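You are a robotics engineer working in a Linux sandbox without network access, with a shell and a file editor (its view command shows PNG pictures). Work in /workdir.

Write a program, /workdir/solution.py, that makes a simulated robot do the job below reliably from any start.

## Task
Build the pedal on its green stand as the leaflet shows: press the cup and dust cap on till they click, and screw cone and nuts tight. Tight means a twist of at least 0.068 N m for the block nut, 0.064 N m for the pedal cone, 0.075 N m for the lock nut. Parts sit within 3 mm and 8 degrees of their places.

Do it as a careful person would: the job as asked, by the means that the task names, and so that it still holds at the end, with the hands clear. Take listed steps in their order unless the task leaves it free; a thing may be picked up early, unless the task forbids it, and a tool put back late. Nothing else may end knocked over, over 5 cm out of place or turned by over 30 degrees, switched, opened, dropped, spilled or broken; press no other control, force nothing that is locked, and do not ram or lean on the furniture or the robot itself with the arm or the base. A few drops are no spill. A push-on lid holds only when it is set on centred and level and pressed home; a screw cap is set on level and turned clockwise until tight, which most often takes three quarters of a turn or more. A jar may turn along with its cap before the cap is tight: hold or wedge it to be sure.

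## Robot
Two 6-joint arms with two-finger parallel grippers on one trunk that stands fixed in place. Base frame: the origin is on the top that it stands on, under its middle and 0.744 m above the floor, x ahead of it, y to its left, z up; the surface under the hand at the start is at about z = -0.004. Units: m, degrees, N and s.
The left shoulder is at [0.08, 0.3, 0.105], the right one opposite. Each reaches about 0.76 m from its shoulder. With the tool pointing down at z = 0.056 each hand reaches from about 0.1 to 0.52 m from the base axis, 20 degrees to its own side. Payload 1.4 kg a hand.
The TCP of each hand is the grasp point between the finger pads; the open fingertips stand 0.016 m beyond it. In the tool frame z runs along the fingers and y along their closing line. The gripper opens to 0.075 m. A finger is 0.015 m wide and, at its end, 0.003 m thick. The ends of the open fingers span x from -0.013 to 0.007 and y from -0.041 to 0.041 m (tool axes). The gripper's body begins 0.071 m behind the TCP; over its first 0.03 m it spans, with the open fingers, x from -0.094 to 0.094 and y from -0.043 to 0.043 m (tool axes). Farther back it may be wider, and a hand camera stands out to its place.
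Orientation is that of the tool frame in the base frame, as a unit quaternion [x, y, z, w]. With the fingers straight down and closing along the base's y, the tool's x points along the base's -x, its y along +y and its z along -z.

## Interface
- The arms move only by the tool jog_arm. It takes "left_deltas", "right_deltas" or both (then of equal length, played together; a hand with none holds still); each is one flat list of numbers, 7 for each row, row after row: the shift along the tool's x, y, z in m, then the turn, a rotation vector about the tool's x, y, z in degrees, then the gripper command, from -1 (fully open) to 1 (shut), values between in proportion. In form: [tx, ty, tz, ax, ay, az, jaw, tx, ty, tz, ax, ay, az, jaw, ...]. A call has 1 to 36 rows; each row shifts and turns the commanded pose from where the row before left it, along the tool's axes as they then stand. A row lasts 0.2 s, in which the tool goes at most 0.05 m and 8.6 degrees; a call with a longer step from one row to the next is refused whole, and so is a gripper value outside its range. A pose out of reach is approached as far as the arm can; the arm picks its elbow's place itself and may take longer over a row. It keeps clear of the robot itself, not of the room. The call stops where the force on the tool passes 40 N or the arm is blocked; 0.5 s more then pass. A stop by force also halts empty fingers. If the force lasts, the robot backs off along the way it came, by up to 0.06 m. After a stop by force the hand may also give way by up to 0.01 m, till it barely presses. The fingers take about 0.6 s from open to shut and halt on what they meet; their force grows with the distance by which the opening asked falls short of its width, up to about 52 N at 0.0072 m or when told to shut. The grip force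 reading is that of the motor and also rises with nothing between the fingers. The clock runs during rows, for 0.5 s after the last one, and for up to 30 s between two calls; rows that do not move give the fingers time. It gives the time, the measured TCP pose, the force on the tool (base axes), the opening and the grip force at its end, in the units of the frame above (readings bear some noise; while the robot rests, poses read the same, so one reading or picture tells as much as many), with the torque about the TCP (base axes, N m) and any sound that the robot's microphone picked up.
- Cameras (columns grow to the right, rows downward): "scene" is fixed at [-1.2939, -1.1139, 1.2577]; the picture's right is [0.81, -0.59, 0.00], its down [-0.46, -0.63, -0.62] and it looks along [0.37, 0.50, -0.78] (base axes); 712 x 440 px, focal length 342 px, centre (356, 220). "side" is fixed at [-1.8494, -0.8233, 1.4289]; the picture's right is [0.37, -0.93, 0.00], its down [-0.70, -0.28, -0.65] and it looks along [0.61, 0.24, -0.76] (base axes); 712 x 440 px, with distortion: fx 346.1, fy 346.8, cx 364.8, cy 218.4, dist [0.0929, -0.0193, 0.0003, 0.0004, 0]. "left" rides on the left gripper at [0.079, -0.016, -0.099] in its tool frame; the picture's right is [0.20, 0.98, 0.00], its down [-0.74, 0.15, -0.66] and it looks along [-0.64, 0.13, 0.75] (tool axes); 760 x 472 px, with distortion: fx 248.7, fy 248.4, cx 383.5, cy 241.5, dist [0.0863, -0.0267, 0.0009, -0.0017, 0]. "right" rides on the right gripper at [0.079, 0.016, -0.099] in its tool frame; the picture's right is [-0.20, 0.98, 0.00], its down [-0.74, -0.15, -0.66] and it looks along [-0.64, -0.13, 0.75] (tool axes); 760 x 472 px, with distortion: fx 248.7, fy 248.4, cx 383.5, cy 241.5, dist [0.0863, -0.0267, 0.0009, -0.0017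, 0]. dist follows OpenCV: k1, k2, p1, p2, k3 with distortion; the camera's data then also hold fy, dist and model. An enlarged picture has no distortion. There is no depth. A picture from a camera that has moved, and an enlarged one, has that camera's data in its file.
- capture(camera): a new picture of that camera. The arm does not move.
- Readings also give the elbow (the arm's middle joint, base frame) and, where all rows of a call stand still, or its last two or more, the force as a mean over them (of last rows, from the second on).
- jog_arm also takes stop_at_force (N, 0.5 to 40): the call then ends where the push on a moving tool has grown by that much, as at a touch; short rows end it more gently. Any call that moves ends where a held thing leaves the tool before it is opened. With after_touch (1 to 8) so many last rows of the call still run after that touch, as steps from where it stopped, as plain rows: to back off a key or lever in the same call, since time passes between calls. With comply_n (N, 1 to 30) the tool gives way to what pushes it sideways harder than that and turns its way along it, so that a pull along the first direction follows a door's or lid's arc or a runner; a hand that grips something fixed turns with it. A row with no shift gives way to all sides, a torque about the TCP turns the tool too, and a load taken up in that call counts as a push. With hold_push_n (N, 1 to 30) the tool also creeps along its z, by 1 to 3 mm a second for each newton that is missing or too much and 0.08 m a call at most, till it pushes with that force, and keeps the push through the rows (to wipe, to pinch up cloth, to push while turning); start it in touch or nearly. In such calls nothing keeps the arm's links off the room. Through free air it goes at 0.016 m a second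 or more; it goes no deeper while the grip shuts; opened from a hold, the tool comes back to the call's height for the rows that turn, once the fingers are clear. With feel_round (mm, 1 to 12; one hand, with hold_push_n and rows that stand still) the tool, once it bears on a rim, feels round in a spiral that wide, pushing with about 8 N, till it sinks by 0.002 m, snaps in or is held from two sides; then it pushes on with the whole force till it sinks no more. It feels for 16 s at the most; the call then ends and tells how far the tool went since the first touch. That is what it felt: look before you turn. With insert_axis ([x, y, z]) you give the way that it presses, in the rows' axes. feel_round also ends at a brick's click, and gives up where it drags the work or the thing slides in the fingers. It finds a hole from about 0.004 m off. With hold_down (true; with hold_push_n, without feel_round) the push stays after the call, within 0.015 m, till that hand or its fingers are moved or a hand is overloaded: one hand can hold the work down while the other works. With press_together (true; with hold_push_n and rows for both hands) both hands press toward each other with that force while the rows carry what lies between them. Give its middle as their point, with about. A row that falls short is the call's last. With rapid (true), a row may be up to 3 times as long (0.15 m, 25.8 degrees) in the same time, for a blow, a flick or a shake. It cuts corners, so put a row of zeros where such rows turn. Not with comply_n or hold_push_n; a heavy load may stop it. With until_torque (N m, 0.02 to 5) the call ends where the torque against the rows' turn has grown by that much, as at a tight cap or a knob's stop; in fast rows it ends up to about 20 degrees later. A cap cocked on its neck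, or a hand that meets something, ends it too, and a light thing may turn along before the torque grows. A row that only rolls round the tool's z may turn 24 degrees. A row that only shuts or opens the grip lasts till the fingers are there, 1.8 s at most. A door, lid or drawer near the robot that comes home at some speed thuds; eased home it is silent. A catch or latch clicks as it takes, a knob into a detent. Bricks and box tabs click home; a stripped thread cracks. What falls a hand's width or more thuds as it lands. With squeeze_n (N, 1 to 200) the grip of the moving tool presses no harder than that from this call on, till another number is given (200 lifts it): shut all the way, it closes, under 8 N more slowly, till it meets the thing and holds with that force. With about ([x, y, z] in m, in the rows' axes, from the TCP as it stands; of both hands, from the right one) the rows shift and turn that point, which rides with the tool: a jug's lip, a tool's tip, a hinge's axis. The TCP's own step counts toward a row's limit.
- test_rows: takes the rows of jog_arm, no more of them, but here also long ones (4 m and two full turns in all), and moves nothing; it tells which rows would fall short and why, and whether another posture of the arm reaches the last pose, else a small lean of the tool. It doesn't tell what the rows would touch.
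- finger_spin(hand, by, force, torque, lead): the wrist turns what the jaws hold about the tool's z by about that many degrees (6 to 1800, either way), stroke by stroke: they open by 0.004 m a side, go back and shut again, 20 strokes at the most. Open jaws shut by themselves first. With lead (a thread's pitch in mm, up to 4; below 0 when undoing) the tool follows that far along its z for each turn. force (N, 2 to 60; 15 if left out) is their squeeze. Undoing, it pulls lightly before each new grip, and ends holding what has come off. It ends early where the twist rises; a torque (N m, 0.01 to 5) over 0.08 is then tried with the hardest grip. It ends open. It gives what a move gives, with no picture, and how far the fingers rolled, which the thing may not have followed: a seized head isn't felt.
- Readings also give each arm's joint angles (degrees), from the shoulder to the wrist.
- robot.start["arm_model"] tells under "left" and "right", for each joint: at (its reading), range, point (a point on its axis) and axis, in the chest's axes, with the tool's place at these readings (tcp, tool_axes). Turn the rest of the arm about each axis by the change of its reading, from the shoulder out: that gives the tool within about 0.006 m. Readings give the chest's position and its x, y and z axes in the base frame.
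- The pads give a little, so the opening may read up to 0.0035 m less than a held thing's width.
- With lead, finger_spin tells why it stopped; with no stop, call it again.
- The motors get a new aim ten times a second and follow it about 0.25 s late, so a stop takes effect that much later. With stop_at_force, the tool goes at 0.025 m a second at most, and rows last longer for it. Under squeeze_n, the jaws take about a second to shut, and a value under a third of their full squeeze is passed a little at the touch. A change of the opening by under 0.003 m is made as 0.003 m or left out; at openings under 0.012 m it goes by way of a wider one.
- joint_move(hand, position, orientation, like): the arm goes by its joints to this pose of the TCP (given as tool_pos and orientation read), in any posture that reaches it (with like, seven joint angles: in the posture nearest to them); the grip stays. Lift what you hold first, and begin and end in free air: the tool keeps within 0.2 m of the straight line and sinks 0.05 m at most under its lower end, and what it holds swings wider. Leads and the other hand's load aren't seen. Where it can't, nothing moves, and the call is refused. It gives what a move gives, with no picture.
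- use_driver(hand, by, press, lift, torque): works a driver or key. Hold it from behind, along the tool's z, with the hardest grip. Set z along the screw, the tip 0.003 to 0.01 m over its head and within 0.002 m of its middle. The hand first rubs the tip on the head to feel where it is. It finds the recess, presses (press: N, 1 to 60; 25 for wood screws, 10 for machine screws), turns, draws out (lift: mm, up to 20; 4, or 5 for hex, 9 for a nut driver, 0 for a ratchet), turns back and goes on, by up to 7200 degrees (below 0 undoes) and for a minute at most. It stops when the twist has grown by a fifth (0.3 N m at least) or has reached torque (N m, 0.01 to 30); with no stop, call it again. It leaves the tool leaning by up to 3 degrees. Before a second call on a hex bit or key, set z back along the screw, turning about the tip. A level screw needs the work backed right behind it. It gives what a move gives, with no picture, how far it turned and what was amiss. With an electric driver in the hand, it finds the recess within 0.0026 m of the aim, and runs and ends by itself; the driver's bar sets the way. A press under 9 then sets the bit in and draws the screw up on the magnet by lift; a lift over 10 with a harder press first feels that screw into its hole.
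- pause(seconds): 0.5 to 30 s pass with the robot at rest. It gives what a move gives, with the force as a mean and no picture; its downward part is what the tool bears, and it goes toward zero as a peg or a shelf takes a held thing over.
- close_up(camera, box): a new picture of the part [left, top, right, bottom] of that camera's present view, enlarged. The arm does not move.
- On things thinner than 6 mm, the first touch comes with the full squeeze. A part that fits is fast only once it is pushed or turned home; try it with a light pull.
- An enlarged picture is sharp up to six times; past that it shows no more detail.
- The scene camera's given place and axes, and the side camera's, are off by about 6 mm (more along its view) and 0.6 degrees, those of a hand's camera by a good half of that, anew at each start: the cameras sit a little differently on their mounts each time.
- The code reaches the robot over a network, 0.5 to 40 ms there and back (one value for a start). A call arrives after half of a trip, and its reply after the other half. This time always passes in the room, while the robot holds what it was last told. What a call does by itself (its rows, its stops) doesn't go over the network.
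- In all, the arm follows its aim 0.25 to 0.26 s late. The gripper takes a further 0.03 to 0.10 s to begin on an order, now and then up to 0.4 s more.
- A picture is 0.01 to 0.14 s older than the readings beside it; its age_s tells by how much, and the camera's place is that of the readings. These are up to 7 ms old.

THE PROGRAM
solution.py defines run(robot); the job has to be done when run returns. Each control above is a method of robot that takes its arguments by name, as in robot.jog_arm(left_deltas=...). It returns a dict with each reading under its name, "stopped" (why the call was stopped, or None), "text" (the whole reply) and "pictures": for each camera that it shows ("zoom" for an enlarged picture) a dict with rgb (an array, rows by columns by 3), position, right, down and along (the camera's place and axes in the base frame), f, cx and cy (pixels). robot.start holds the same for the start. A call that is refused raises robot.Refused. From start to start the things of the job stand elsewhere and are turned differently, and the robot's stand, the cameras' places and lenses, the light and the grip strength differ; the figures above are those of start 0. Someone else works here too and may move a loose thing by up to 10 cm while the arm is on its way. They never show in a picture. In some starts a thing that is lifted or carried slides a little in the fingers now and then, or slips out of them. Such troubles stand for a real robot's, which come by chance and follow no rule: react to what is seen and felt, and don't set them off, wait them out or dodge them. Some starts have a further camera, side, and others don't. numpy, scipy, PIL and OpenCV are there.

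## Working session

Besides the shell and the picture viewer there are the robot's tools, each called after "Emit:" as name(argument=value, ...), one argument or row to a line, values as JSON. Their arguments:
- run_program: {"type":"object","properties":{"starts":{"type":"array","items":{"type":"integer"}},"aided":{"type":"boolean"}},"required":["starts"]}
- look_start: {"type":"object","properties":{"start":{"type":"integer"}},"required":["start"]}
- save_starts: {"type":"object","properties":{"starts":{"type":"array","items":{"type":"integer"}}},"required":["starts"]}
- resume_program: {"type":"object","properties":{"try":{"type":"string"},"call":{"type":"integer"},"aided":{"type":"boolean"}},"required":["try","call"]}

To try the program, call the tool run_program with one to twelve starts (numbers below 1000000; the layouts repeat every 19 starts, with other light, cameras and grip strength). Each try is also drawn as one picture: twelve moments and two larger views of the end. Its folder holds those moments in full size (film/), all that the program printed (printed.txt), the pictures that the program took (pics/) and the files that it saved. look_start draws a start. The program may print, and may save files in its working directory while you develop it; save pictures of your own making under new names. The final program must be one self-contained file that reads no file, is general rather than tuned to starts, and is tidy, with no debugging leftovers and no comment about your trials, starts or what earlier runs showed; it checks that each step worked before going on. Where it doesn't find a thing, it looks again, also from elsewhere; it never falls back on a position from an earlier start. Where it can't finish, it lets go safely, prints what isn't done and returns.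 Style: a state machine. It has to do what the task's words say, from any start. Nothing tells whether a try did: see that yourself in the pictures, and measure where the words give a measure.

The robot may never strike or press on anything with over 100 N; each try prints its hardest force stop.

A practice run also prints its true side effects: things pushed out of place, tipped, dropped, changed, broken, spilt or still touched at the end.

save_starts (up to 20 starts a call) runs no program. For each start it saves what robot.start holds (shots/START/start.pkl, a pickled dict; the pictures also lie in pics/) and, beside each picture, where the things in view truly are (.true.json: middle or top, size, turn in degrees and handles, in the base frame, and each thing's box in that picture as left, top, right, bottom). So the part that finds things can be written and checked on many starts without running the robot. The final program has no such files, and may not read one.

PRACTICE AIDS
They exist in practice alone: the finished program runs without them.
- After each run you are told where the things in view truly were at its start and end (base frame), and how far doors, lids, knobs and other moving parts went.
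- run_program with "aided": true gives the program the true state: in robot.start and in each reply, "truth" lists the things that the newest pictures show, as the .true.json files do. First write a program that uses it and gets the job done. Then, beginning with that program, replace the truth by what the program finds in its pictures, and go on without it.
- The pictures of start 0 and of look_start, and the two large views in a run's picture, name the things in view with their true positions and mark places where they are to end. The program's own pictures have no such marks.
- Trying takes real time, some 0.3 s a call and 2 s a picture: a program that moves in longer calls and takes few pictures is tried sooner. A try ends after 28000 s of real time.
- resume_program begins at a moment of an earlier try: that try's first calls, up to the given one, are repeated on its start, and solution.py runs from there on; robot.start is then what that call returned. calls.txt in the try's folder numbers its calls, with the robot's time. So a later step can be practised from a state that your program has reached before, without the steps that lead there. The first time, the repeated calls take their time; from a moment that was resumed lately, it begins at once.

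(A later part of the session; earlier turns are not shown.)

```bash
cd /workdir; sed -n 420,900p solution.py
```

```text
    shape = add_plate(Shape(1), 0.15, 2.35)
    for (radius, x), z in itertools.product([(2.9, -26), (6.85, 0), (2.9, 26)], (0.15, 2.35)):
        shape.ring(radius, z, x)
    return shape


def nut_shape(flats, height, bore):
    return Shape(0.5).prism(hexagon(flats), 0, height).ring(bore, 0).ring(bore, height)


def cage_shape():
    shape = Shape(0.6).lathe([(8.83, 1.65), (8.83, 2.35)]).ring(4.5, 1.65).ring(4.5, 2.35)
    for k in range(11):
        shape.ball(6.8 * level(k * 2 * np.pi / 11) + 2 * EZ, 1.83)
    return shape


@dataclass(frozen=True)
class Band:
    """A place on a part where fingers can close. Sizes in mm, angles in degrees."""
    width: float
    turns: Sequence  # the turns about the part's axis at which they can
    lowest: float  # how far down the fingertips reach when they come from above
    highest: float  # and how far up when they come from below
    x: float = 0.0
    cost: float = 0.0  # how much less sure the hold is


@dataclass(frozen=True, eq=False)
class Kind:
    """A kind of part. Its frame lies in the middle of its underside as it is built in."""
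    name: str
    shape: Shape
    folds: int  # how many turns about its axis look alike; 0 if all do
    reversible: bool
    rests: Sequence  # the tilts of its axis at which it can lie, in degrees
    bands: Sequence
    clarity: float  # the share of its edges that a picture of it usually shows
    squeeze: float = 18.0
    last_resorts: Sequence = ()  # further bands, for a part that lies at the very end of an arm's reach

    @property
    def height(self):
        return self.shape.box[1][2]

    @property
    def thin(self):
        return self.height < 5 * MM

    @property
    def keyed(self):
        """Whether its turn about its axis matters on the pedal."""
        return self.folds in (2, 4)

    @property
    def swivels(self):
        """Whether it turns between the pads at the least touch."""
        return self.thin and not self.keyed

    def spins(self, spacing):
        """Turns about its axis, about spacing apart, that make it look different."""
        count = round(2 * np.pi / self.folds / spacing) if self.folds else 1
        return [pose(axes=rotation(EZ * 2 * np.pi * (k - count // 2) / max(count * self.folds, 1))) for k in range(count)]

    def attitudes(self, tilt, spacing):
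        """Its frames at one tilt for all headings, with its middle over the origin and its lowest point at z = 0."""
        tilted = pose(axes=rotation(EY * tilt * DEG))
        if tilt % 180 == 0:
            frames = [spin @ tilted for spin in self.spins(spacing)]
        else:
            frames = [pose(axes=rotation(EZ * yaw)) @ tilted @ roll for roll in self.spins(45 * DEG)[::-1]
                      for yaw in np.arange(0, np.pi * (2 - self.reversible), spacing)]
        return [shifted(frame, -np.r_[apply(frame, self.shape.middle)[:2], apply(frame, self.shape.corners)[:, 2].min()])
                for frame in frames]


ALL_ROUND, FOUR_FLATS, SIX_FLATS = range(0, 360, 15), range(0, 360, 90), range(30, 360, 60)
BARREL = Kind("barrel", Shape(1).lathe([(8.73, 0), (8.73, 80)]).ring(6.63, 0).ring(6.63, 80),
              0, True, (0, 90), [Band(17.5, ALL_ROUND, 55, 25)], 0.68, 30)
BLOCK = Kind("tread block", block_shape(), 4, True, (0, 90),
             [Band(23, FOUR_FLATS, 55, 25), Band(23, FOUR_FLATS, 68, 12, cost=0.5), Band(23, FOUR_FLATS, 60, 20, -5, 1),
              Band(27.6, range(45, 360, 90), 55, 25, cost=2)], 0.78, 35,
             [Band(width, range(turn, 360, 90), 69, None, 8, 3)
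              for turn, width in ((0, 23), (15, 25), (28, 26), (62, 26), (75, 25))])
PLATE = Kind("end plate", plate_shape(), 2, True, (0,),
             [Band(18.4, (0, 180), -under, 2.5 + under, x, cost) for under, cost in ((5, 0), (-0.2, 3)) for x in (-21, 21)], 0.7,
             last_resorts=[Band(28, (turn, turn + 180), -5, 7.5, cost=1) for turn in (-28, -14, 14, 28)])
NUT = Kind("block nut", nut_shape(10, 6.9, 2.76), 6, True, (0, 90),
           [Band(10, SIX_FLATS, -1, 8), Band(10, SIX_FLATS, 1, 6, cost=0.5)], 0.7)
CUP = Kind("cup", Shape(0.8).lathe([(6.4, 0), (6.4, 6), (13, 6), (13, 8)]).tube(9.77, 11.1, 8, 14).ring(4.9, 0),
           0, False, (0, 180, 42, 108), [Band(22.2, ALL_ROUND, 10, None), Band(26, ALL_ROUND, None, 13, cost=0.5)], 0.58)
CAGE = Kind("ball cage", cage_shape(), 11, True, (0,),
            [Band(17.6, ALL_ROUND, -3.5, 7.5), Band(17.6, ALL_ROUND, 0.4, 3.6, cost=0.5)], 0.54)
CONE = Kind("cone", Shape(0.6).prism(hexagon(14), 2.6, 9.4).lathe([(5.5, 0), (8.55, 2.6)]).ring(4.23, 9.4).ring(4.23, 0),
            6, False, (0, 180, 103), [Band(14, SIX_FLATS, 3.2, None), Band(17, ALL_ROUND, None, 5, cost=0.5)], 0.6)
WASHER = Kind("washer", Shape(0.5).lathe([(8, 0.2), (8, 1.35)]).ring(4.22, 0.2).ring(4.22, 1.35),
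              0, True, (0,), [Band(16, ALL_ROUND, -5, 6.5), Band(16, ALL_ROUND, 0.1, 1.5, cost=0.5)], 0.56)
LOCK_NUT = Kind("lock nut", nut_shape(12, 6.5, 4.18), 6, True, (0, 90),
                [Band(12, SIX_FLATS, 0.5, 6), Band(12, SIX_FLATS, 1.5, 5, cost=0.5)], 0.62)
CAP = Kind("dust cap", Shape(0.8).lathe([(13, 0), (13, 22), (10.65, 26)], smooth=(1,)).ring(11.9, 0),
           0, False, (0, 180, 90), [Band(26, ALL_ROUND, 8, 14)], 0.6, 25)


@dataclass(frozen=True, eq=False)
class Step:
    """One step of the leaflet. Lengths in mm."""
    kind: Kind
    x: float  # which of the two rods and the spindle takes the part
    mouths: tuple  # the heights at which it has to find its way over or into something
    rest: float  # the height to which it slides
    seat: float  # the height at which it ends
    peg: tuple  # where the board has a peg for it
    fixing: str = None
    hold: Band = None  # where the fingers screw or press it
    floor: float = 0.0  # and how low their tips may come for that
    torque: float = 0.0

    @property
    def pegged(self):
        """Whether the part is kept on its peg, rather than left about."""
        return self.kind not in (BLOCK, CUP, CAP)

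    def frame(self, height=None, yaw=0.0):
        return pose((self.x * MM, 0, self.seat * MM if height is None else height), rotation(EZ * yaw))

    def held_at(self, height, yaw):
        """The frame for the fingers to go by when the part is at this height."""
        return self.frame(max(height, (self.floor - self.hold.lowest) * MM), yaw)


STEPS = [Step(BARREL, 0, (165,), 55.5, 55.5, (-115, 50, 0)),
         Step(BLOCK, -26, (148,), 55.5, 55.5, (-235, 50, 0)),
         Step(BLOCK, 26, (148,), 55.5, 55.5, (-175, 50, 0)),
         Step(PLATE, 0, (165, 148), 135.5, 135.5, (-150, -45, 9)),
         Step(NUT, -26, (148,), 143, 138, (-240, -70, 6), "screw", Band(10, SIX_FLATS, -1, None), 139.4, 0.068),
         Step(NUT, 26, (148,), 143, 138, (-240, -20, 6), "screw", Band(10, SIX_FLATS, -1, None), 139.4, 0.068),
         Step(CUP, 0, (165,), 134, 132, (110, 50, 4), "press", Band(22.2, ALL_ROUND, 10.4, None)),
         Step(CAGE, 0, (165,), 141, 141, (170, 50, 8)),
         Step(CONE, 0, (165,), 150.6, 144.7, (230, 50, 5), "screw", Band(14, SIX_FLATS, 3.5, None), 148, 0.064),
         Step(WASHER, 0, (165,), 154.6, 154.6, (110, -40, 9)),
         Step(LOCK_NUT, 0, (165,), 162, 156.5, (170, -40, 6), "screw", Band(12, SIX_FLATS, -1, None), 158.2, 0.075),
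         Step(CAP, 0, (165, 146), 142.4, 140.2, (230, -40, 0), "press", Band(0, ALL_ROUND, 27, None))]


@dataclass(eq=False)
class Part:
    """A part, with its pose on the board or, while an arm holds it, in that hand."""
    kind: Kind
    frame: np.ndarray = None
    doubt: np.ndarray = None
    holder: object = None
    band: Band = None
    step: Step = None
    last_seen: np.ndarray = None
    clarity: dict = field(default_factory=dict)  # how well it has last shown in the hand, for each arm's camera

    @property
    def shape(self):
        return self.kind.shape

    @property
    def place(self):
        return self.holder.hand @ self.frame if self.holder else self.frame

    def pass_to(self, holder, frame):
        if self.holder:
            self.holder.part = None
        if holder:
            holder.part = self
        self.holder, self.frame, self.step, self.clarity = holder, frame, None, {}

    def build_in(self, step, height, yaw):
        self.pass_to(None, step.frame(height, yaw))
        self.step = step

    def lose(self):
        self.last_seen = self.place[:3, 3]
        self.pass_to(None, None)


def resting_doubt(kind, frame, shift):
    """The doubt about a part that lies on something."""
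    carry, lean = lever(-frame[:3, :3] @ kind.shape.middle), 1 if abs(frame[2, 2]) > 0.95 else 4
    return carry @ spread(np.array([shift, shift, 2.5 * MM]), np.array([lean, lean, 6]) * DEG) @ carry.T


# ---------------------------------------------------------------- pictures

class Camera:
    """A lens at a pose, with the bodies that stand in its way."""

    def __init__(self, picture, frame, blockers=()):
        self.frame = frame
        self.blockers = list(blockers)
        self.focal = np.array([picture["f"], picture.get("fy", picture["f"])], float)
        self.centre = np.array([picture["cx"], picture["cy"]], float) - 0.5
        self.dist = np.array(picture.get("dist", np.zeros(5)), float)
        self.size = np.array(picture["rgb"].shape[1::-1])

    @property
    def eye(self):
        return self.frame[:3, 3]

    def moved(self, frame):
        result = copy.copy(self)
        result.frame, result.blockers = frame @ self.frame, placed(self.blockers, frame)
        return result

    def project(self, points):
        local = apply(inverse(self.frame), np.atleast_2d(points))
        x, y = (local[:, :2] / np.maximum(local[:, 2:], 1e-3)).T
        k1, k2, p1, p2, _ = self.dist
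        r2 = np.minimum(x * x + y * y, 3.2)
        radial = 1 + k1 * r2 + k2 * r2 * r2
        bent = np.c_[x * radial + 2 * p1 * x * y + p2 * (r2 + 2 * x * x),
                     y * radial + 2 * p2 * x * y + p1 * (r2 + 2 * y * y)]
        return np.where((r2 < 3.2)[:, None], bent, np.c_[x, y]) * self.focal + self.centre

    def rays(self, pixels):
        seen = ((np.atleast_2d(pixels) - self.centre) / self.focal).reshape(-1, 1, 2)
        flat = cv2.undistortPoints(seen, np.eye(3), self.dist).reshape(-1, 2)
        return unit(np.c_[flat, np.ones(len(flat))]) @ self.frame[:3, :3].T

    def inside(self, pixels, border=3):
        return ((pixels > border) & (pixels < self.size - 1 - border)).all(axis=1)

    def sees(self, points, border=3):
        return self.inside(self.project(points), border) & ~hidden(points, self.eye, self.blockers, 0.4 * MM)


class View(Camera):
    """One picture and the camera that took it."""
    BINS = 12

    def __init__(self, picture, frame, blockers=()):
        super().__init__(picture, frame, blockers)
        self.rgb = picture["rgb"]
        r, g, b = cv2.split(np.log(cv2.GaussianBlur(self.rgb.astype(np.float32), (0, 0), 0.9) + 25))
        self.tone = cv2.merge([(r + g + b) / 3, 1.2 * (r - b), 1.2 * (g - (r + b) / 2)])
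        self.slope_u = cv2.Sobel(self.tone, cv2.CV_32F, 1, 0, scale=1 / 8)
        self.slope_v = cv2.Sobel(self.tone, cv2.CV_32F, 0, 1, scale=1 / 8)
        strength = np.sqrt((self.slope_u[::4, ::4] ** 2 + self.slope_v[::4, ::4] ** 2).sum(axis=2))
        self.faint = max(0.012, 2.5 * float(np.percentile(strength, 40)))
        self._maps = {}

    def sample(self, image, pixels):
        return cv2.remap(image, pixels.astype(np.float32), None, cv2.INTER_LINEAR, borderMode=cv2.BORDER_REPLICATE)

    def trace(self, points, tangents):
        """Where edge points show, and the edges' normals there."""
        pixels = self.project(points)
        along = unit(self.project(points + 0.1 * MM * tangents) - pixels)
        return pixels, np.c_[-along[:, 1], along[:, 0]]

    def outline(self, bodies):
        points, tangents = visible_edges(bodies, self.eye, self.blockers)
        keep = self.inside(self.project(points))
        return points[keep], tangents[keep]

    def nearest_edges(self, pixels, normals, reach, stride):
        """For each point, how far along its normal the likeliest edge lies, and how clear it is (0 to 1)."""
        steps = np.arange(-np.ceil(reach) - 1, np.ceil(reach) + 2)
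        grid = pixels[:, None] + steps[None, :, None] * normals[:, None]
        aside = stride * normals[:, None, ::-1] * (1, -1)  # three samples along an edge even out a thread's teeth
        su, sv = (sum(self.sample(slope, grid + k * aside) for k in (-1, 0, 1)) / 3 for slope in (self.slope_u, self.slope_v))
        nu, nv = normals[:, 0, None, None], normals[:, 1, None, None]
        across = ((su * nu + sv * nv) ** 2).sum(axis=2)
        along = ((sv * nu - su * nv) ** 2).sum(axis=2)
        clear = (across / (across + 6 * along + self.faint ** 2))[:, 1:-1]
        height = np.sqrt(across)
        before, here, after = height[:, :-2], height[:, 1:-1], height[:, 2:]
        peak = (here >= before) & (here > after)
        offset = steps[1:-1] + np.where(peak, 0.5 * (before - after) / np.minimum(before - 2 * here + after, -1e-9), 0)
        best = np.argmax(peak * clear * here ** 0.3 * np.exp(-0.7 * (offset / reach) ** 2), axis=1)
        rows = np.arange(len(pixels))
        return offset[rows, best], (peak * clear)[rows, best]

    def edge_maps(self, cell):
        """For each edge direction, how clearly such an edge shows near each cell of the picture."""
        if cell not in self._maps:
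            uu, vv, uv = ((a * b).sum(axis=2) for a, b in ((self.slope_u, self.slope_u), (self.slope_v, self.slope_v),
                                                           (self.slope_u, self.slope_v)))
            maps = []
            for angle in np.arange(self.BINS) * np.pi / self.BINS:
                c, s = float(np.cos(angle)), float(np.sin(angle))
                across = c * c * uu + s * s * vv + 2 * c * s * uv
                clear = across / (across + 6 * (uu + vv - across) + 3 * self.faint ** 2)
                clear = cv2.dilate(cv2.blur(clear, (3, 3)), np.ones((cell + 1 | 1,) * 2, np.uint8))
                maps.append(cv2.GaussianBlur(clear, (0, 0), cell / 2)[::cell, ::cell])
            self._maps[cell] = np.array(maps)
        return self._maps[cell]

    def slide(self, bodies, reach, cell, count=1):
        """The best (score, shift in pixels) pairs for the bodies' outline slid over the picture."""
        points, tangents = self.outline(bodies)
        if len(points) < 10:
            return []
        keep = np.linspace(0, len(points) - 1, min(len(points), 220)).astype(int)
        pixels, normals = self.trace(points[keep], tangents[keep])
        span = int(np.ceil(reach / cell))
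        maps = np.pad(self.edge_maps(cell), ((0, 0), (span, span + 1), (span, span + 1)), constant_values=0.1)
        bins = np.round(np.arctan2(normals[:, 1], normals[:, 0]) * self.BINS / np.pi).astype(int) % self.BINS
        weights = np.bincount(bins // 2, minlength=self.BINS)[bins // 2] ** -0.5
        total = np.zeros((2 * span + 1,) * 2, np.float32)
        for (u, v), k, weight in zip(np.round(pixels / cell).astype(int), bins, weights / weights.sum()):
            total += np.float32(weight) * maps[k, v:v + 2 * span + 1, u:u + 2 * span + 1]
        squares = np.linspace(-1, 1, 2 * span + 1, dtype=np.float32) ** 2
        total -= 0.06 * (squares[:, None] + squares)
        rows, columns = np.nonzero(total >= cv2.dilate(total, np.ones((5, 5), np.uint8)))
        order = np.argsort(-total[rows, columns])[:count]
        return [(float(total[rows[i], columns[i]]), cell * np.array([columns[i] - span, rows[i] - span])) for i in order]


@dataclass(eq=False)
class Fit:
    """A pose found in pictures: score is the share of its count edge points that show, info what they tell of it."""
    frame: np.ndarray
    score: float = 0.0
    info: np.ndarray = None
    count: int = 1
    expected: np.ndarray = None
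    doubt: np.ndarray = None
    surprise: float = 0.0

    @property
    def merit(self):
        return self.score - self.surprise / min(self.count, 120)


def fit_edges(views, bodies, frame, covariance, expected=None, reaches=(8, 5, 3, 2)):
    """Moves the bodies' frame until their outline lies on the pictures' edges; covariance is that of expected."""
    expected = frame if expected is None else expected
    prior = np.linalg.inv(covariance + 1e-14 * np.eye(6))
    info, hits = None, []
    for reach in reaches:
        back = inverse(frame)
        outlines = [(view, *view.outline(placed(bodies, frame))) for view in views]
        outlines = [(view, p, t) for view, p, t in outlines if len(p) >= 6]
        if not outlines:
            return Fit(frame)
        per_mm = np.mean([view.focal[0] * MM / norm(p.mean(axis=0) - view.eye) for view, p, _ in outlines])
        outlines = [(view, apply(back, p), t @ frame[:3, :3]) for view, p, t in outlines]
        noise = np.hypot(0.5, 0.09 * per_mm)
        reach = max(reach, 3 * noise)
        for _ in range(2):
            rows, offsets, clears = [], [], []
            for view, own_points, own_tangents in outlines:
                points = apply(frame, own_points)
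                pixels, normals = view.trace(points, own_tangents @ frame[:3, :3].T)
                offset, clear = view.nearest_edges(pixels, normals, reach, 0.3 * per_mm)
                pull = np.stack([((view.project(points + 1e-5 * axis) - pixels) * normals).sum(axis=1) * 1e5
                                 for axis in np.eye(3)], axis=1)
                rows.append(np.c_[pull, np.cross(points - frame[:3, 3], pull)])
                offsets.append(offset)
                clears.append(clear)
            rows, offset, clear = np.vstack(rows), np.concatenate(offsets), np.concatenate(clears)
            drift, step = difference(frame, expected), np.zeros(6)
            trust = min(0.5, 35 / len(offset)) / noise ** 2
            for width in (reach, 0.7 * reach, 0.5 * reach):
                weight = trust * clear ** 2 / (1 + ((offset - rows @ step) / width) ** 2) ** 2
                info = rows.T @ (rows * weight[:, None])
                step = np.linalg.solve(info + prior, rows.T @ (weight * offset) - prior @ drift)
            hits = clear * np.exp(-0.5 * ((offset - rows @ step) / (1 + noise)) ** 2)
            frame = nudged(frame, step)
    drift = difference(frame, expected)
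    return Fit(frame, float(np.mean(hits)), info, len(hits), expected, covariance, float(drift @ prior @ drift))


def swung(view, frame, anchor, shift):
    """The frame turned about the camera so that the point anchor shows shift pixels farther on."""
    before, after = unit(anchor - view.eye), view.rays(view.project(anchor) + shift)[0]
    axis = np.cross(before, after)
    return turned(frame, unit(axis) * np.arcsin(min(1.0, norm(axis))), view.eye)


# ---------------------------------------------------------------- kinematics

def sweep(change):
    """About how far any part of an arm goes at most when its joints turn by change."""
    return float(np.abs(change) @ (0.45, 0.45, 0.35, 0.22, 0.17, 0.14))


def stepped(route, pace):
    """The joint angles along a route, in steps that sweep no more than pace."""
    return [angles for start, end in itertools.pairwise(route)
            for angles in np.linspace(start, end, int(np.ceil(sweep(end - start) / pace)) + 1)[1:]] or route[-1:]


class Linkage:
    """One arm's joints as the robot's model gives them. Angles in radians."""
    JOINTS = [0, 1, 3, 4, 5, 6]
    BALANCE = np.array([1, 1, 1, 0.25, 0.25, 0.25])

    def __init__(self, start, side):
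        model = start["arm_model"][side]
        chest = pose(start["chest position"], Rotation.from_matrix(np.transpose(start["chest axes"])).as_matrix())
        self.rest = np.array(model["at"])[self.JOINTS] * DEG
        self.limits = np.array(model["range"])[self.JOINTS] * DEG
        self.points = apply(chest, np.array(model["point"])[self.JOINTS])
        self.axes = unit(np.array(model["axis"])[self.JOINTS]) @ chest[:3, :3].T
        self.tool = chest @ pose(model["tcp"], Rotation.from_matrix(np.transpose(model["tool_axes"])).as_matrix())

    def chain(self, angles):
        """The tool's pose, a point on each joint's axis, and how each link has turned from its rest."""
        turns, points, shift = [np.eye(3)], np.empty((6, 3)), np.zeros(3)
        for i in range(6):
            points[i] = turns[i] @ self.points[i] + shift
            turns.append(turns[i] @ rotation(self.axes[i] * (angles[i] - self.rest[i])))
            shift = points[i] - turns[-1] @ self.points[i]
        return pose(shift, turns[-1]) @ self.tool, points, np.array(turns)

    def forward(self, angles):
        return self.chain(angles)[0]

    def jacobian(self, angles):
        tool, points, turns = self.chain(angles)
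        axes = np.einsum("ijk,ik->ij", turns[:6], self.axes)
        return tool, np.vstack([np.cross(axes, tool[:3, 3] - points).T, axes.T])

    def solve(self, goal, seed):
        """Joint angles near seed for a tool pose, whatever the joints' limits; None if the arm is too short."""
        angles = np.array(seed, float)
        for _ in range(25):
            tool, jacobian = self.jacobian(angles)
            error, jacobian = difference(goal, tool) * self.BALANCE, jacobian * self.BALANCE[:, None]
            if norm(error) < 1e-5:
                return angles
            step = np.linalg.solve(jacobian.T @ jacobian + 1e-5 * np.eye(6), jacobian.T @ error)
            angles += step * min(1.0, 0.5 / np.abs(step).max())
        return None

    def margin(self, angles):
        if angles is None:
            return -np.pi
        return float(min((angles - self.limits[:, 0]).min(), (self.limits[:, 1] - angles).min()))

    def read(self, reply, side):
        """The motors' angles, from the joint readings and the finer reading of the tool's pose together."""
        angles = np.array(reply[side + "_joint angles"])[self.JOINTS] * DEG
        told = pose(reply[side + "_tool_pos"], Rotation.from_quat(reply[side + "_orientation"]).as_matrix())
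        tool, jacobian = self.jacobian(angles)
        weight = np.repeat([1 / (0.1 * MM), 1 / (0.06 * DEG)], 3)
        jacobian = jacobian * weight[:, None]
        return angles + np.linalg.solve(jacobian.T @ jacobian + np.eye(6) / (0.06 * DEG) ** 2,
                                        jacobian.T @ (weight * difference(told, tool)))

    def bent(self, flaws, frame=HERE):
        """A copy that stands at frame and is nudged by one row of flaws at each joint and at the tool."""
        result = copy.deepcopy(self)
        for i, pivot in enumerate([*self.points, self.tool[:3, 3]]):
            frame = frame @ nudged(pose(pivot), flaws[i]) @ pose(-pivot)
            if i < 6:
                result.points[i], result.axes[i] = apply(frame, pivot), frame[:3, :3] @ self.axes[i]
        result.tool = frame @ self.tool
        return result

    def likely_flaws(self):
        """The covariance of the flaws of a light arm."""
        blocks = [spread(20 * MM, np.array([1.5, 1.5, 4]) * DEG)]
        for link, axis in zip(np.diff(self.points, axis=0), self.axes[1:]):
            blocks.append(spread(0.5 * MM, 0.6 * DEG) + block_diag(np.outer(link, link) * 0.02 ** 2,
                                                                   np.outer(axis, axis) * (2.2 * DEG) ** 2))
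        return block_diag(*blocks, spread(3 * MM, 0.5 * DEG))

    def calibrated(self, sightings):
        """The bent copy that best explains the sightings: (motor angles, true tool pose, its covariance)."""
        prior, flaws = np.linalg.inv(self.likely_flaws()), np.zeros((7, 6))
        for _ in range(5):
            linkage, normal, pull = self.bent(flaws), prior.copy(), -prior @ flaws.ravel()
            for angles, seen, covariance in sightings:
                tool, points, turns = linkage.chain(angles)
                rows = np.hstack([lever(tool[:3, 3] - pivot) @ np.kron(np.eye(2), turn)
                                  for pivot, turn in zip([*points, tool[:3, 3]], turns)])
                weighted = np.linalg.solve(covariance, rows).T
                normal += weighted @ rows
                pull += weighted @ difference(seen, tool)
            flaws = flaws + np.linalg.solve(normal, pull).reshape(7, 6)
        return self.bent(flaws)


# ---------------------------------------------------------------- one arm
```

```bash
cd /workdir; sed -n 900,1420p solution.py
```

```text
# ---------------------------------------------------------------- one arm

class Setback(Exception):
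    """A step that did not work out and may be tried again."""


class Impasse(Setback):
    """A step for which no plan was found."""


class Arm:
    """Moves one arm to true poses, in spite of its friction and of the flaws in its readings."""
    WIDEST = 75 * MM
    HIGH = np.array([0, -20, 80, 85, 90, 0]) * DEG
    PARKED = np.array([18, -20, 80, 85, 90, 0]) * DEG
    STEP_SCATTER = np.array([0.12, 0.25, 0.25, 0.15, 0.15, 0.15]) * DEG
    SLACK = spread(0.7 * MM, 0.12 * DEG)
    STIFFNESS = np.array([80, 80, 80, 10, 10, 10])
    LIMIT_MARGIN = 2 * DEG
    MOST_LAG = 3.5 * DEG
    ROW_DECIMALS = 4  # the robot rounds each row to so many; the remainder is carried over to the next

    def __init__(self, robot, side):
        self.robot, self.side = robot, side
        self.outward = 1 if side == "left" else -1
        self.told = self.drawn = self.real = Linkage(robot.start, side)
        self.sightings = []
        self.slack = np.zeros(6)
        self.remainder = np.zeros(6)
        self.travelled = 0.0
        self.lag = np.outer([-1, 1], [0.35, 0.6, 0.8, 0.9, 0.65, 0.65]) * DEG
        self.opening = self.WIDEST
        self.part = self.twin = self.way_out = None
        self.sounds = []
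        self._take(robot.start)
        self.aim, self.adrift = self.angles, True
        self.lens = robot.start["pictures"][side]
        self.told_eye = apply(inverse(self.hand), self.lens["position"])
        axes = Rotation.from_matrix(np.transpose([self.lens[k] for k in ("right", "down", "along")])).as_matrix()
        self.mount = pose(np.array([79, -16 * self.outward, -99]) * MM, self.hand[:3, :3].T @ axes)
        self.links = [Shape(50).lathe([(radius, -radius), (radius, norm(link) / MM + radius)])
                      for radius, link in zip(LINK_RADII, np.diff(self.told.points[1:5], axis=0))]

    def _take(self, reply):
        self.reply = reply
        self.angles = self.told.read(reply, self.side)
        self.width = reply[self.side + "_gripper_width"]
        self.sounds += [str(reply["heard"])] if reply.get("heard") else []

    # where it is

    @property
    def hand(self):
        return nudged(self.real.forward(self.angles), self.slack)

    @property
    def foot(self):
        return self.real.points[0]

    def reach(self, hand, seed=None):
        """The motor angles for a true pose of the hand, or None."""
        if seed is None:
            seed = np.array([0, 20, 85, 45, 90, 0]) * DEG
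            wrist = apply(hand, np.array([-44, 0, -166]) * MM)
            seed[0] = wrap(heading(self.real.forward(seed)[:3, 3] - self.foot) - heading(wrist - self.foot))
            seed[5] = -heading(self.real.forward(seed)[:3, :3].T @ hand[:3, 0])
        angles = self.real.solve(nudged(hand, -self.slack), seed)
        return angles if self.real.margin(angles) > self.LIMIT_MARGIN else None

    def hand_bodies(self, hand, width, camera=CAMERA_ROOM):
        fingers = [(shape, hand @ pose(EY * side * width / 2)) for side, shape in FINGERS.items()]
        return [*fingers, (PALM, hand), (camera, hand @ self.mount)]

    def load(self, hand):
        return [(self.part.shape, hand @ self.part.frame)] if self.part else []

    def link_bodies(self, angles, linkage=None):
        points = (linkage or self.real).chain(angles)[1]
        return [(shape, pose(a, upright(b - a))) for shape, a, b in zip(self.links, points[1:], points[2:])]

    def bodies(self, angles=None):
        hand, angles = (self.hand, self.angles) if angles is None else (self.real.forward(angles), angles)
        return self.hand_bodies(hand, self.width) + self.link_bodies(angles) + self.load(hand)

    def told_gap(self, angles, twin_angles, enough):
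        """The gap between the arms as the robot itself reckons it. It cuts short any move that would close this gap."""
        return clearance(*(arm.hand_bodies(arm.told.forward(at), 0)[2:] + arm.link_bodies(at, arm.told)
                           for arm, at in ((self, angles), (self.twin, twin_angles))), enough)

    def allowed_beside(self, angles, twin_postures):
        return all(self.told_gap(angles, twin_angles, 11 * MM) >= 11 * MM for twin_angles in twin_postures)

    def learn(self, angles, camera, information):
        """Takes in where the camera truly is at these motor angles; information is that of its pose."""
        to_hand = lever((camera @ inverse(self.mount))[:3, 3] - camera[:3, 3])
        covariance = to_hand @ np.linalg.inv(information + np.eye(6)) @ to_hand.T + self.SLACK
        self.sightings.append((angles, camera, covariance))
        self.recalibrate()

    def recalibrate(self):
        self.real = self.drawn.calibrated([(angles, camera @ inverse(self.mount), covariance)
                                           for angles, camera, covariance in self.sightings])
        self.slack = np.zeros(6)

    # moving

    def steps(self, path):
        """The shifts and turns, in the tool's axes, that take the commanded pose along the motor angles of path."""
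        frames = [self.told.forward(angles) for angles in (self.aim, *path)]
        return np.array([difference(inverse(a) @ b, HERE) for a, b in itertools.pairwise(frames)]) / np.repeat([1, DEG], 3)

    def allows(self, path):
        """Whether the robot would follow the path without giving way to its own body."""
        steps = self.steps(path[::-1][::len(path) // 36 + 1][::-1])
        rows = np.c_[steps, np.zeros(len(steps))].ravel().tolist()
        return "would meet" not in self.robot.test_rows(**{self.side + "_deltas": rows})["text"]

    def command(self, aims, openings=None, **options):
        """Sends the motors through aims, a row or more for each. Tells why the call stopped early, if it did."""
        rows = []
        for aim, opening in zip(aims, [self.opening] * len(aims) if openings is None else openings):
            aim = np.clip(aim, self.told.limits[:, 0] + 0.5 * DEG, self.told.limits[:, 1] - 0.5 * DEG)
            for count in itertools.count(1):
                steps = self.steps(np.linspace(self.aim, aim, count + 1)[1:])
                if (np.linalg.norm(steps.reshape(-1, 2, 3), axis=2) < (48 * MM, 8.3)).all():
                    break
            jaw = np.clip(1 - 2 * opening / self.WIDEST, -1, 1)
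            for step in steps:
                rows.append([*(step + self.remainder).round(self.ROW_DECIMALS), jaw])
                self.remainder += step - rows[-1][:6]
            self.travelled += sweep(aim - self.aim) + 0.1 * MM
            self.aim, self.opening = aim, opening
        for first in range(0, len(rows), 36):
            deltas = {self.side + "_deltas": np.ravel(rows[first:first + 36]).tolist()}
            self._take(self.robot.jog_arm(**deltas, **options))
            if self.reply["stopped"]:
                self.twin._take(self.reply)
                for arm in (self, self.twin):
                    arm.aim, arm.adrift = arm.angles, True
                return self.reply["stopped"]
        return None

    def leading(self, path):
        """Aims that lead each joint along path by the lag that its friction causes, and each joint's last way."""
        aims, way = [], np.zeros(6)
        for before, angles in zip([self.angles, *path], path):
            way = np.clip(way + (angles - before) / (0.04 * DEG), -1, 1)
            aims.append(angles + (self.lag[0] * (1 - way) + self.lag[1] * (1 + way)) / 2)
        return aims, way

    def drive(self, path, free=True):
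        """Goes through the motor angles of path; in free air it learns the joints' lag from where it ends."""
        aims, way = self.leading(path)
        brisk = sweep(path[-1] - [self.angles, *path][-2]) > 15 * MM
        stopped = self.command(aims + aims[-1:] * (3 if brisk and free else 1))
        if stopped:
            raise Setback(f"the {self.side} arm was stopped: {stopped}")
        if free and np.abs(self.aim - self.angles).max() > self.MOST_LAG:
            self.rest()
            if np.abs(self.aim - self.angles).max() > self.MOST_LAG:
                self.aim, self.adrift = self.angles, True
                raise Setback(f"the {self.side} arm has fallen short")
        lag = self.aim - self.angles
        for joint in np.nonzero(free & (np.abs(way) == 1) & (np.abs(lag) < 2.2 * DEG))[0]:
            row = int(way[joint] > 0)
            self.lag[row, joint] += np.clip(0.2 * (lag[joint] - self.lag[row, joint]), -0.07 * DEG, 0.07 * DEG)

    def line(self, start, end, seed, pace):
        """Motor angles that take the hand straight from start to end by pace a row, or None."""
        twist, path = difference(end, start), []
        count = int(max(norm(twist[:3]), 0.15 * norm(twist[3:])) / pace) + 1
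        for k in range(1, count + 1):
            path.append(self.reach(nudged(start, twist * k / count), path[-1] if path else seed))
            if path[-1] is None:
                return None
        return path

    def glide(self, hand, pace=10 * MM, free=True):
        path = self.line(self.hand, hand, self.angles, pace)
        if path is None or free and sweep(path[-1] - self.angles) > 25 * MM and not self.allows(path):
            raise Setback(f"the {self.side} arm cannot reach")
        self.drive(path, free)

    def nudge(self, hand, point, weights, free=True):
        """One small move toward a pose, by those joints that spoil least with their scatter at the point."""
        carry = weights @ lever(point - self.hand[:3, 3])
        error, effects = carry @ difference(hand, self.hand), carry @ self.real.jacobian(self.angles)[1]
        choices = []
        for used in itertools.product((0, 1), repeat=6):
            columns = effects * used
            step = np.linalg.solve(columns.T @ columns + 1e-5 * np.eye(6), columns.T @ error)
            if any(used):
                choices.append((norm(columns @ step - error) ** 2 + norm(columns * self.STEP_SCATTER) ** 2, step))
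        self.drive([self.angles + min(choices, key=lambda choice: choice[0])[1]], free)

    def miss(self, hand, point, weights):
        return norm(weights @ lever(point - self.hand[:3, 3]) @ difference(hand, self.hand))

    def settle(self, hand, point, weights, tolerance, tries=6):
        for _ in range(tries):
            if self.miss(hand, point, weights) < tolerance:
                break
            self.nudge(hand, point, weights)

    def rest(self):
        self._take(self.robot.pause(seconds=0.5))

    def let_go(self, opening):
        """Eases the joints, so that the hand does not spring aside, and opens the fingers."""
        eased = self.leading([self.angles])[0][0]
        self.command([eased] * 3, [self.opening, opening, opening])

    def back_out(self):
        """Leaves a tight place along the straight way by which the hand came in."""
        if self.way_out:
            way, end = self.way_out
            lengths = np.arange((end - self.hand[:3, 3]) @ way, 0, -4 * MM)
            path = next(filter(None, (self.line(self.hand, shifted(self.hand, length * way), self.angles, 8 * MM)
                                      for length in lengths)), None)
            if path:
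                self.drive(path, free=False)
            self.way_out = None

    def take_bearings(self):
        """In free air, makes the robot's commanded pose agree with the aim that is kept here."""
        if self.adrift:
            frame = self.told.forward(self.aim)
            with contextlib.suppress(self.robot.Refused):
                self._take(self.robot.joint_move(hand=self.side, position=frame[:3, 3].tolist(),
                                                 orientation=Rotation.from_matrix(frame[:3, :3]).as_quat().tolist(),
                                                 like=np.insert(self.aim / DEG, 2, 0).tolist()))
                self.adrift = False

    def set_opening(self, opening, **options):
        if opening != self.opening or options:
            self.command([self.aim] * 2, [opening] * 2, **options)

    def holds(self, width):
        return -4 * MM < self.width - width < 0.16 * width + 0.5 * MM

    # seeing

    def camera(self, hand=None, blockers=()):
        hand = self.hand if hand is None else hand
        return Camera(self.lens, hand @ self.mount, [*self.hand_bodies(hand, self.width)[:3], *blockers])

    def faces(self, points):
        camera = self.camera()
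        return camera.inside(camera.project(points)).any() and norm(points.mean(axis=0) - camera.eye) < 0.33

    def _picture(self, points, border):
        if points is None:
            return self.robot.capture(camera=self.side)["pictures"][self.side]
        camera = self.camera()
        pixels = np.clip(camera.project(points), 0, camera.size)
        low, high = pixels.min(axis=0), pixels.max(axis=0)
        size = camera.size * np.clip(((high - low + 2 * border) / camera.size).max(), 1 / 6, 0.7)
        corner = np.clip((low + high - size) / 2, 0, camera.size - size)
        return self.robot.close_up(camera=self.side, box=[int(v) for v in (*corner, *(corner + size))])["pictures"]["zoom"]

    def look(self, points=None, blockers=(), border=12):
        """A picture with the arm at rest, enlarged around the points if any are given."""
        for _ in range(3):
            picture = self._picture(points, border)
            if norm(apply(self.told.forward(self.angles), self.told_eye) - picture["position"]) < 0.6 * MM:
                break
            self.rest()
        camera = self.camera(blockers=blockers)
        return View(picture, camera.frame, camera.blockers)


# ---------------------------------------------------------------- finding things in pictures

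def on_level(view, pixels, height):
    """Where the rays through the pixels come down to a height; far away for those that do not."""
    rays = view.rays(pixels)
    return view.eye + rays * (height - view.eye[2]) / np.minimum(rays[:, 2:], -0.01)


def camera_doubt(view, frame, shift, turn):
    """The covariance that a doubt about the camera's pose gives to a frame in its view."""
    carry = lever(frame[:3, 3] - view.eye)
    return carry @ spread(shift, turn) @ carry.T


def best_fit(view, bodies, guesses, reach, doubt, tries=3, middle=None):
    """Slides each guessed frame over the picture by up to reach pixels, and fits the likeliest places."""
    middle = bodies[0][0].middle if middle is None else middle
    pixels = max(shape.radius for shape, _ in bodies) * view.focal[0] / norm(apply(guesses[0], middle) - view.eye)
    cell = int(np.clip(round(pixels / 35), 2, 4))
    places = [(score, guess, swung(view, guess, apply(guess, middle), shift)) for guess in guesses
              for score, shift in view.slide(placed(bodies, guess), reach, cell, tries)]
    places.sort(key=lambda place: -place[0])
    fits = [fit_edges([view], bodies, frame, doubt(guess), guess, (2.5 * cell, 2 * cell, 4, 3, 2))
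            for _, guess, frame in places[:tries]]
    best = max(fits, key=lambda fit: fit.merit, default=Fit(guesses[0]))
    if best.score == 0:
        return best
    loosened = fit_edges([view], bodies, best.frame, doubt(best.expected), best.expected, (7 * cell, 4 * cell, 2 * cell, 4, 2))
    return max(best, loosened, key=lambda fit: fit.merit)


def find_stand(view):
    """The best fit of the stand to the greenest patches of a picture whose camera is placed in the base frame."""
    green = cv2.medianBlur(view.tone[..., 2] - 0.3 * view.tone[..., 1], 5)
    usual, most = np.percentile(green, [80, 99.9])
    best = Fit(HERE)
    for share in (0.5, 0.7, 0.3):
        mask = (green > usual + share * (most - usual)).astype(np.uint8)
        mask = cv2.morphologyEx(mask, cv2.MORPH_CLOSE, np.ones((7, 7), np.uint8))
        _, _, stats, centres = cv2.connectedComponentsWithStats(mask)
        for area, centre in zip(stats[1:, cv2.CC_STAT_AREA], centres[1:]):
            spot = on_level(view, centre, 25 * MM)[0]
            distance = norm(spot - view.eye)
            if norm(spot) < 0.7 and 0.0015 < area * (distance / view.focal[0]) ** 2 < 0.06 and best.score < 0.55:
                guesses = [pose(view.eye + scale * (spot - view.eye) - 20 * MM * EZ, rotation(EZ * yaw * DEG))
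                           for scale in (0.86, 0.93, 1, 1.07, 1.15) for yaw in range(0, 180, 12)]
                fit = best_fit(view, [(STAND, HERE)], guesses, 24, lambda f: camera_doubt(view, f, 40 * MM, 8 * DEG), 8)
                if fit.score > best.score and view.sees(apply(fit.frame, STAND.points)).mean() > 0.6:
                    best = fit
    return best


def find_leaflet(views):
    """The best fit of the leaflet's bright sheet on either long side of the board."""
    low, high = LEAFLET_SHEET * MM
    share = np.linspace(-0.9, 0.9, 8)
    across, up = np.r_[share, share, [-1] * 8, [1] * 8], np.r_[[-1] * 8, [1] * 8, share, share]
    rims = [np.c_[across * 0.21 * scale, (low + high + np.outer(up * scale, high - low)) / 2] for scale in (0.94, 1.06)]
    depths = np.arange(0.17, 0.35, 0.008)
    spots = np.array(list(itertools.product(np.arange(-0.3, 0.3, 0.008), [*depths, *-depths], [TABLE_LEVEL])))
    guesses = []
    for side, yaw in itertools.product((-1, 1), np.arange(-24, 25, 3) * DEG):
        axes, places = rotation(EZ * (yaw + (side < 0) * np.pi)), spots[spots[:, 1] * side > 0]
        contrast = np.zeros(len(places))
        for view in views:
            inner, outer = (view.project((places[:, None] + rim @ axes.T).reshape(-1, 3)) for rim in rims)
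            shown = (view.inside(inner) & view.inside(outer)).reshape(len(places), -1)
            inner, outer = (view.sample(view.tone[..., 0], p.reshape(len(places), -1, 2)) for p in (inner, outer))
            contrast += (np.clip(inner - outer, -0.4, 0.4) * shown).sum(axis=1)
        guesses.append((contrast.max(), pose(places[contrast.argmax()], axes)))
    frame = max(guesses, key=lambda guess: guess[0])[1]
    return fit_edges(views, [(LEAFLET, HERE)], frame, spread(np.array([15, 15, 2]) * MM, np.array([0.3, 0.3, 4]) * DEG))


def find_mount(arm):
    """Where the camera sits on the hand, from its pictures of the fingers at several openings."""
    normal, pull, count = np.linalg.inv(spread(4 * MM, 0.05 * DEG)), np.zeros(6), 0
    for opening in np.array([16, 30, 48, 75]) * MM:
        arm.set_opening(opening)
        hand, fingers = arm.hand, arm.hand_bodies(HERE, arm.width)[:2]
        view = arm.look(np.vstack([apply(hand @ own, shape.points) for shape, own in fingers]), border=8)
        view.frame, view.blockers = arm.mount, []
        guesses = [pose(along * MM * arm.mount[:3, 2]) for along in (-6, -3, 0, 3, 6)]
        guesses = [pose(guess[:3, 3] + swung(view, HERE, np.zeros(3), shift)[:3, 3]) for guess in guesses
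                   for _, shift in view.slide(placed(fingers, guess), 0.08 * view.focal[0], 3)]
        fit = max((fit_edges([view], fingers, guess, spread(20 * MM, 0.05 * DEG), HERE, (12, 8, 5, 3, 2))
                   for guess in guesses), key=lambda fit: fit.score)
        if fit.score > 0.45:
            normal, pull, count = normal + fit.info, pull + fit.info @ difference(fit.frame, HERE), count + 1
    return inverse(nudged(HERE, np.linalg.solve(normal, pull))) @ arm.mount if count > 1 else None


# ---------------------------------------------------------------- the workplace

class Cell:
    """Both arms and all that they must keep clear of. Poses are in the board's frame, whose origin is under the stand."""
    BERTH = 20 * MM
    STAND_POINTS = np.array([(0, 0, 165), (55, 40, 19), (55, -40, 19), (-55, 40, 19), (-55, -40, 19)]) * MM
    POSTURE_RANGE = (-25, -30, 40, 10, 45, -100), (100, 60, 140, 85, 135, 100)

    def __init__(self, robot):
        self.arms = [Arm(robot, "left"), Arm(robot, "right")]
        self.arms[0].twin, self.arms[1].twin = self.arms[::-1]
        self.board = HERE
        self.backdrop = []
        self.parts = [Part(step.kind) for step in STEPS]
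        self.random = np.random.default_rng(0)
        self.postures = self.random.uniform(*self.POSTURE_RANGE, (12000, 6)) * DEG
        self.setbacks = 0
        self._hands = {}

    @property
    def floor(self):
        return [(TABLE, self.board), (BOARD, self.board)]

    @property
    def trunk_axes(self):
        return rotation(EZ * (heading(self.arms[0].foot - self.arms[1].foot) - np.pi / 2))

    @property
    def furniture(self):
        """The leaflet, the wall behind it, and the robot's pole, which stands between the arms' feet."""
        pole = np.mean([arm.foot - self.trunk_axes @ arm.told.points[0] for arm in self.arms], axis=0)
        return [*self.backdrop, (POLE, pose(pole, self.trunk_axes))]

    @property
    def plinths(self):
        return [(PLINTH, pose(arm.foot, self.trunk_axes)) for arm in self.arms]

    def peg(self, step):
        return self.board @ pose(np.array(step.peg) * MM)

    def inward(self, points):
        """How far inside the board's rim the points lie."""
        return (BOARD_HALF - np.abs(apply(inverse(self.board), points)[..., :2])).min(axis=-1)

    def ground(self, part):
        """Raises a part that seems to have sunk into the board or the table."""
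        corners = apply(part.frame, part.shape.corners)
        sunk = np.where(self.inward(corners) > 6 * MM, 0, TABLE_LEVEL) - corners[:, 2]
        part.frame = shifted(part.frame, max(0.0, sunk.max()) * EZ)

    def small_things(self, without=()):
        """The stand, the parts that no hand holds, and the bare pegs."""
        lying = [part for part in self.parts if part.frame is not None and part.holder is None]
        pegs = [pose(self.peg(step)[:3, 3] * (1, 1, 0)) for step in STEPS]
        return [(STAND, HERE), *((part.shape, part.frame) for part in lying if part not in without),
                *((PEG, peg) for peg in pegs if all(norm(part.frame[:2, 3] - peg[:2, 3]) > 12 * MM for part in lying))]

    def things(self, without=()):
        return self.floor + self.furniture + self.small_things(without)

    def heard(self, *words):
        return any(word in sound for arm in self.arms for sound in arm.sounds for word in words)

    def hush(self):
        for arm in self.arms:
            arm.sounds.clear()

    def hands(self, arm):
        """The hand's pose in each of the sample postures."""
        if arm not in self._hands:
            self._hands[arm] = np.array([arm.real.forward(angles) for angles in self.postures])
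        return self._hands[arm]

    def room(self, arm, angles, enough, also=()):
        """The room, up to enough, that an arm has to the known things, and over the height of any loose thing."""
        frame, links = arm.real.forward(angles), arm.link_bodies(angles)
        hand = arm.hand_bodies(frame, arm.width) + arm.load(frame)
        obstacles = [*self.things(), *arm.twin.bodies(), *also]
        half = clearance(links, obstacles, arm.told_gap(angles, arm.twin.angles, enough / 2))
        return np.array([clearance(hand, [*obstacles, links[0]], 2 * half), clearance(hand, [(CLUTTER, HERE)], enough)])

    def passable(self, arm, route):
        ends = [(angles, self.room(arm, angles, self.BERTH)) for angles in (route[0], route[-1])]
        for angles in self.random.permutation(stepped(route, 15 * MM)):
            needed = np.min([room - 2 * MM + 0.06 * sweep(angles - at) for at, room in ends], axis=0)
            if (self.room(arm, angles, self.BERTH) < np.minimum(needed, self.BERTH)).any():
                return False
        return True

    def routes(self, arm, goal):
        """Ways through joint space from where the arm is to goal: the shorter ones first, or after a setback the higher."""
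        def rising(angles, lift, share, scatter=0.0):
            lifted = angles - np.eye(6)[1] * lift * DEG
            return [angles, lifted, lifted + share * np.r_[0, (arm.HIGH - lifted)[1:]] + self.random.normal(0, scatter, 6)]

        shares = [(0, 0), (0.25, 0), (0, 0.25), (0.25, 0.25), (0.6, 0.25), (0.25, 0.6), (0.6, 0.6), (1, 1)]
        for (first, second), lift in itertools.product(shares[::-1] if self.setbacks % 2 else shares, (0, 6)):
            yield rising(arm.angles, lift, first) + rising(goal, lift, second)[::-1]
        for _ in range(200):
            out, back = (rising(end, self.random.uniform(0, 8), self.random.random(), 10 * DEG) for end in (arm.angles, goal))
            if all(arm.real.margin(angles) > arm.LIMIT_MARGIN for angles in (out[-1], back[-1])):
                yield out + back[::-1]

    def go_to_any(self, arm, goals):
        """Takes the arm to the first of a few goals to which there is a free way, and tells whether there was one."""
        for goal in itertools.islice(goals, 6):
            for route in itertools.islice((route for route in self.routes(arm, goal) if self.passable(arm, route)), 5):
                path = stepped(route, 45 * MM)
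                if arm.allows(path):
                    arm.take_bearings()
                    arm.slack = np.zeros(6)
                    arm.drive(path)
                    arm.take_bearings()
                    return True
        return False

    def travel(self, arm, goal):
        if not self.go_to_any(arm, [goal]):
            raise Setback(f"the {arm.side} arm has no free way")

    def make_room(self, descent, swing=0.0):
        """Parks the other arm out of the way of a descent, and of a swing of the hand to either side at its end."""
        hands = [turned(descent.hand, EZ * side * swing, descent.place[:3, 3]) for side in (-1, 1)]
        ends = [descent.arm.reach(hand, descent.below) for hand in hands]
        self.park(descent.arm.twin, [descent.above, descent.below, *(angles for angles in ends if angles is not None)])

    def enter(self, descent):
        """Takes an arm to the start of a descent, and notes that as its way out."""
        arm = descent.arm
        self.travel(arm, descent.above)
        arm.way_out = descent.way, arm.hand[:3, 3]

    def viewpoints(self, arm, points, cost, blockers, berth=1.5 * BERTH, also=()):
        """Free postures from which the arm's camera sees the points, by the cost of the camera's offset from them."""
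        cameras = self.hands(arm) @ arm.mount
        offsets = cameras[:, :3, 3] - np.mean(points, axis=0)
        x, y, z = np.einsum("ijk,ij->ki", cameras[:, :3, :3], -offsets)
        ahead = np.nonzero((np.abs(x) < 0.75 * z) & (y > -0.7 * z) & (y < 0.1 * z))[0]
        for angles in self.postures[ahead[np.argsort(cost(offsets[ahead], self.postures[ahead]))]]:
            if arm.camera(arm.real.forward(angles), blockers).sees(points, 15).all() \
                    and self.room(arm, angles, berth, also).min() >= berth:
                yield angles

    def look(self, arm, points=None, without=(), **options):
        """A picture in which all but the shapes and parts in without count as standing in the way."""
        blockers = [body for body in self.things(without) + self.plinths + arm.twin.bodies() if body[0] not in without]
        return arm.look(points, blockers, **options)

    # getting to know the place

    def raise_arms(self):
        self._hands.clear()
        for arm in self.arms:
            arm.real = arm.told
            if arm.command([np.r_[np.clip(arm.angles[0], 0, arm.PARKED[0]), arm.HIGH[1:]]]):
                raise Setback(f"the {arm.side} arm cannot rise")
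            arm.take_bearings()
```

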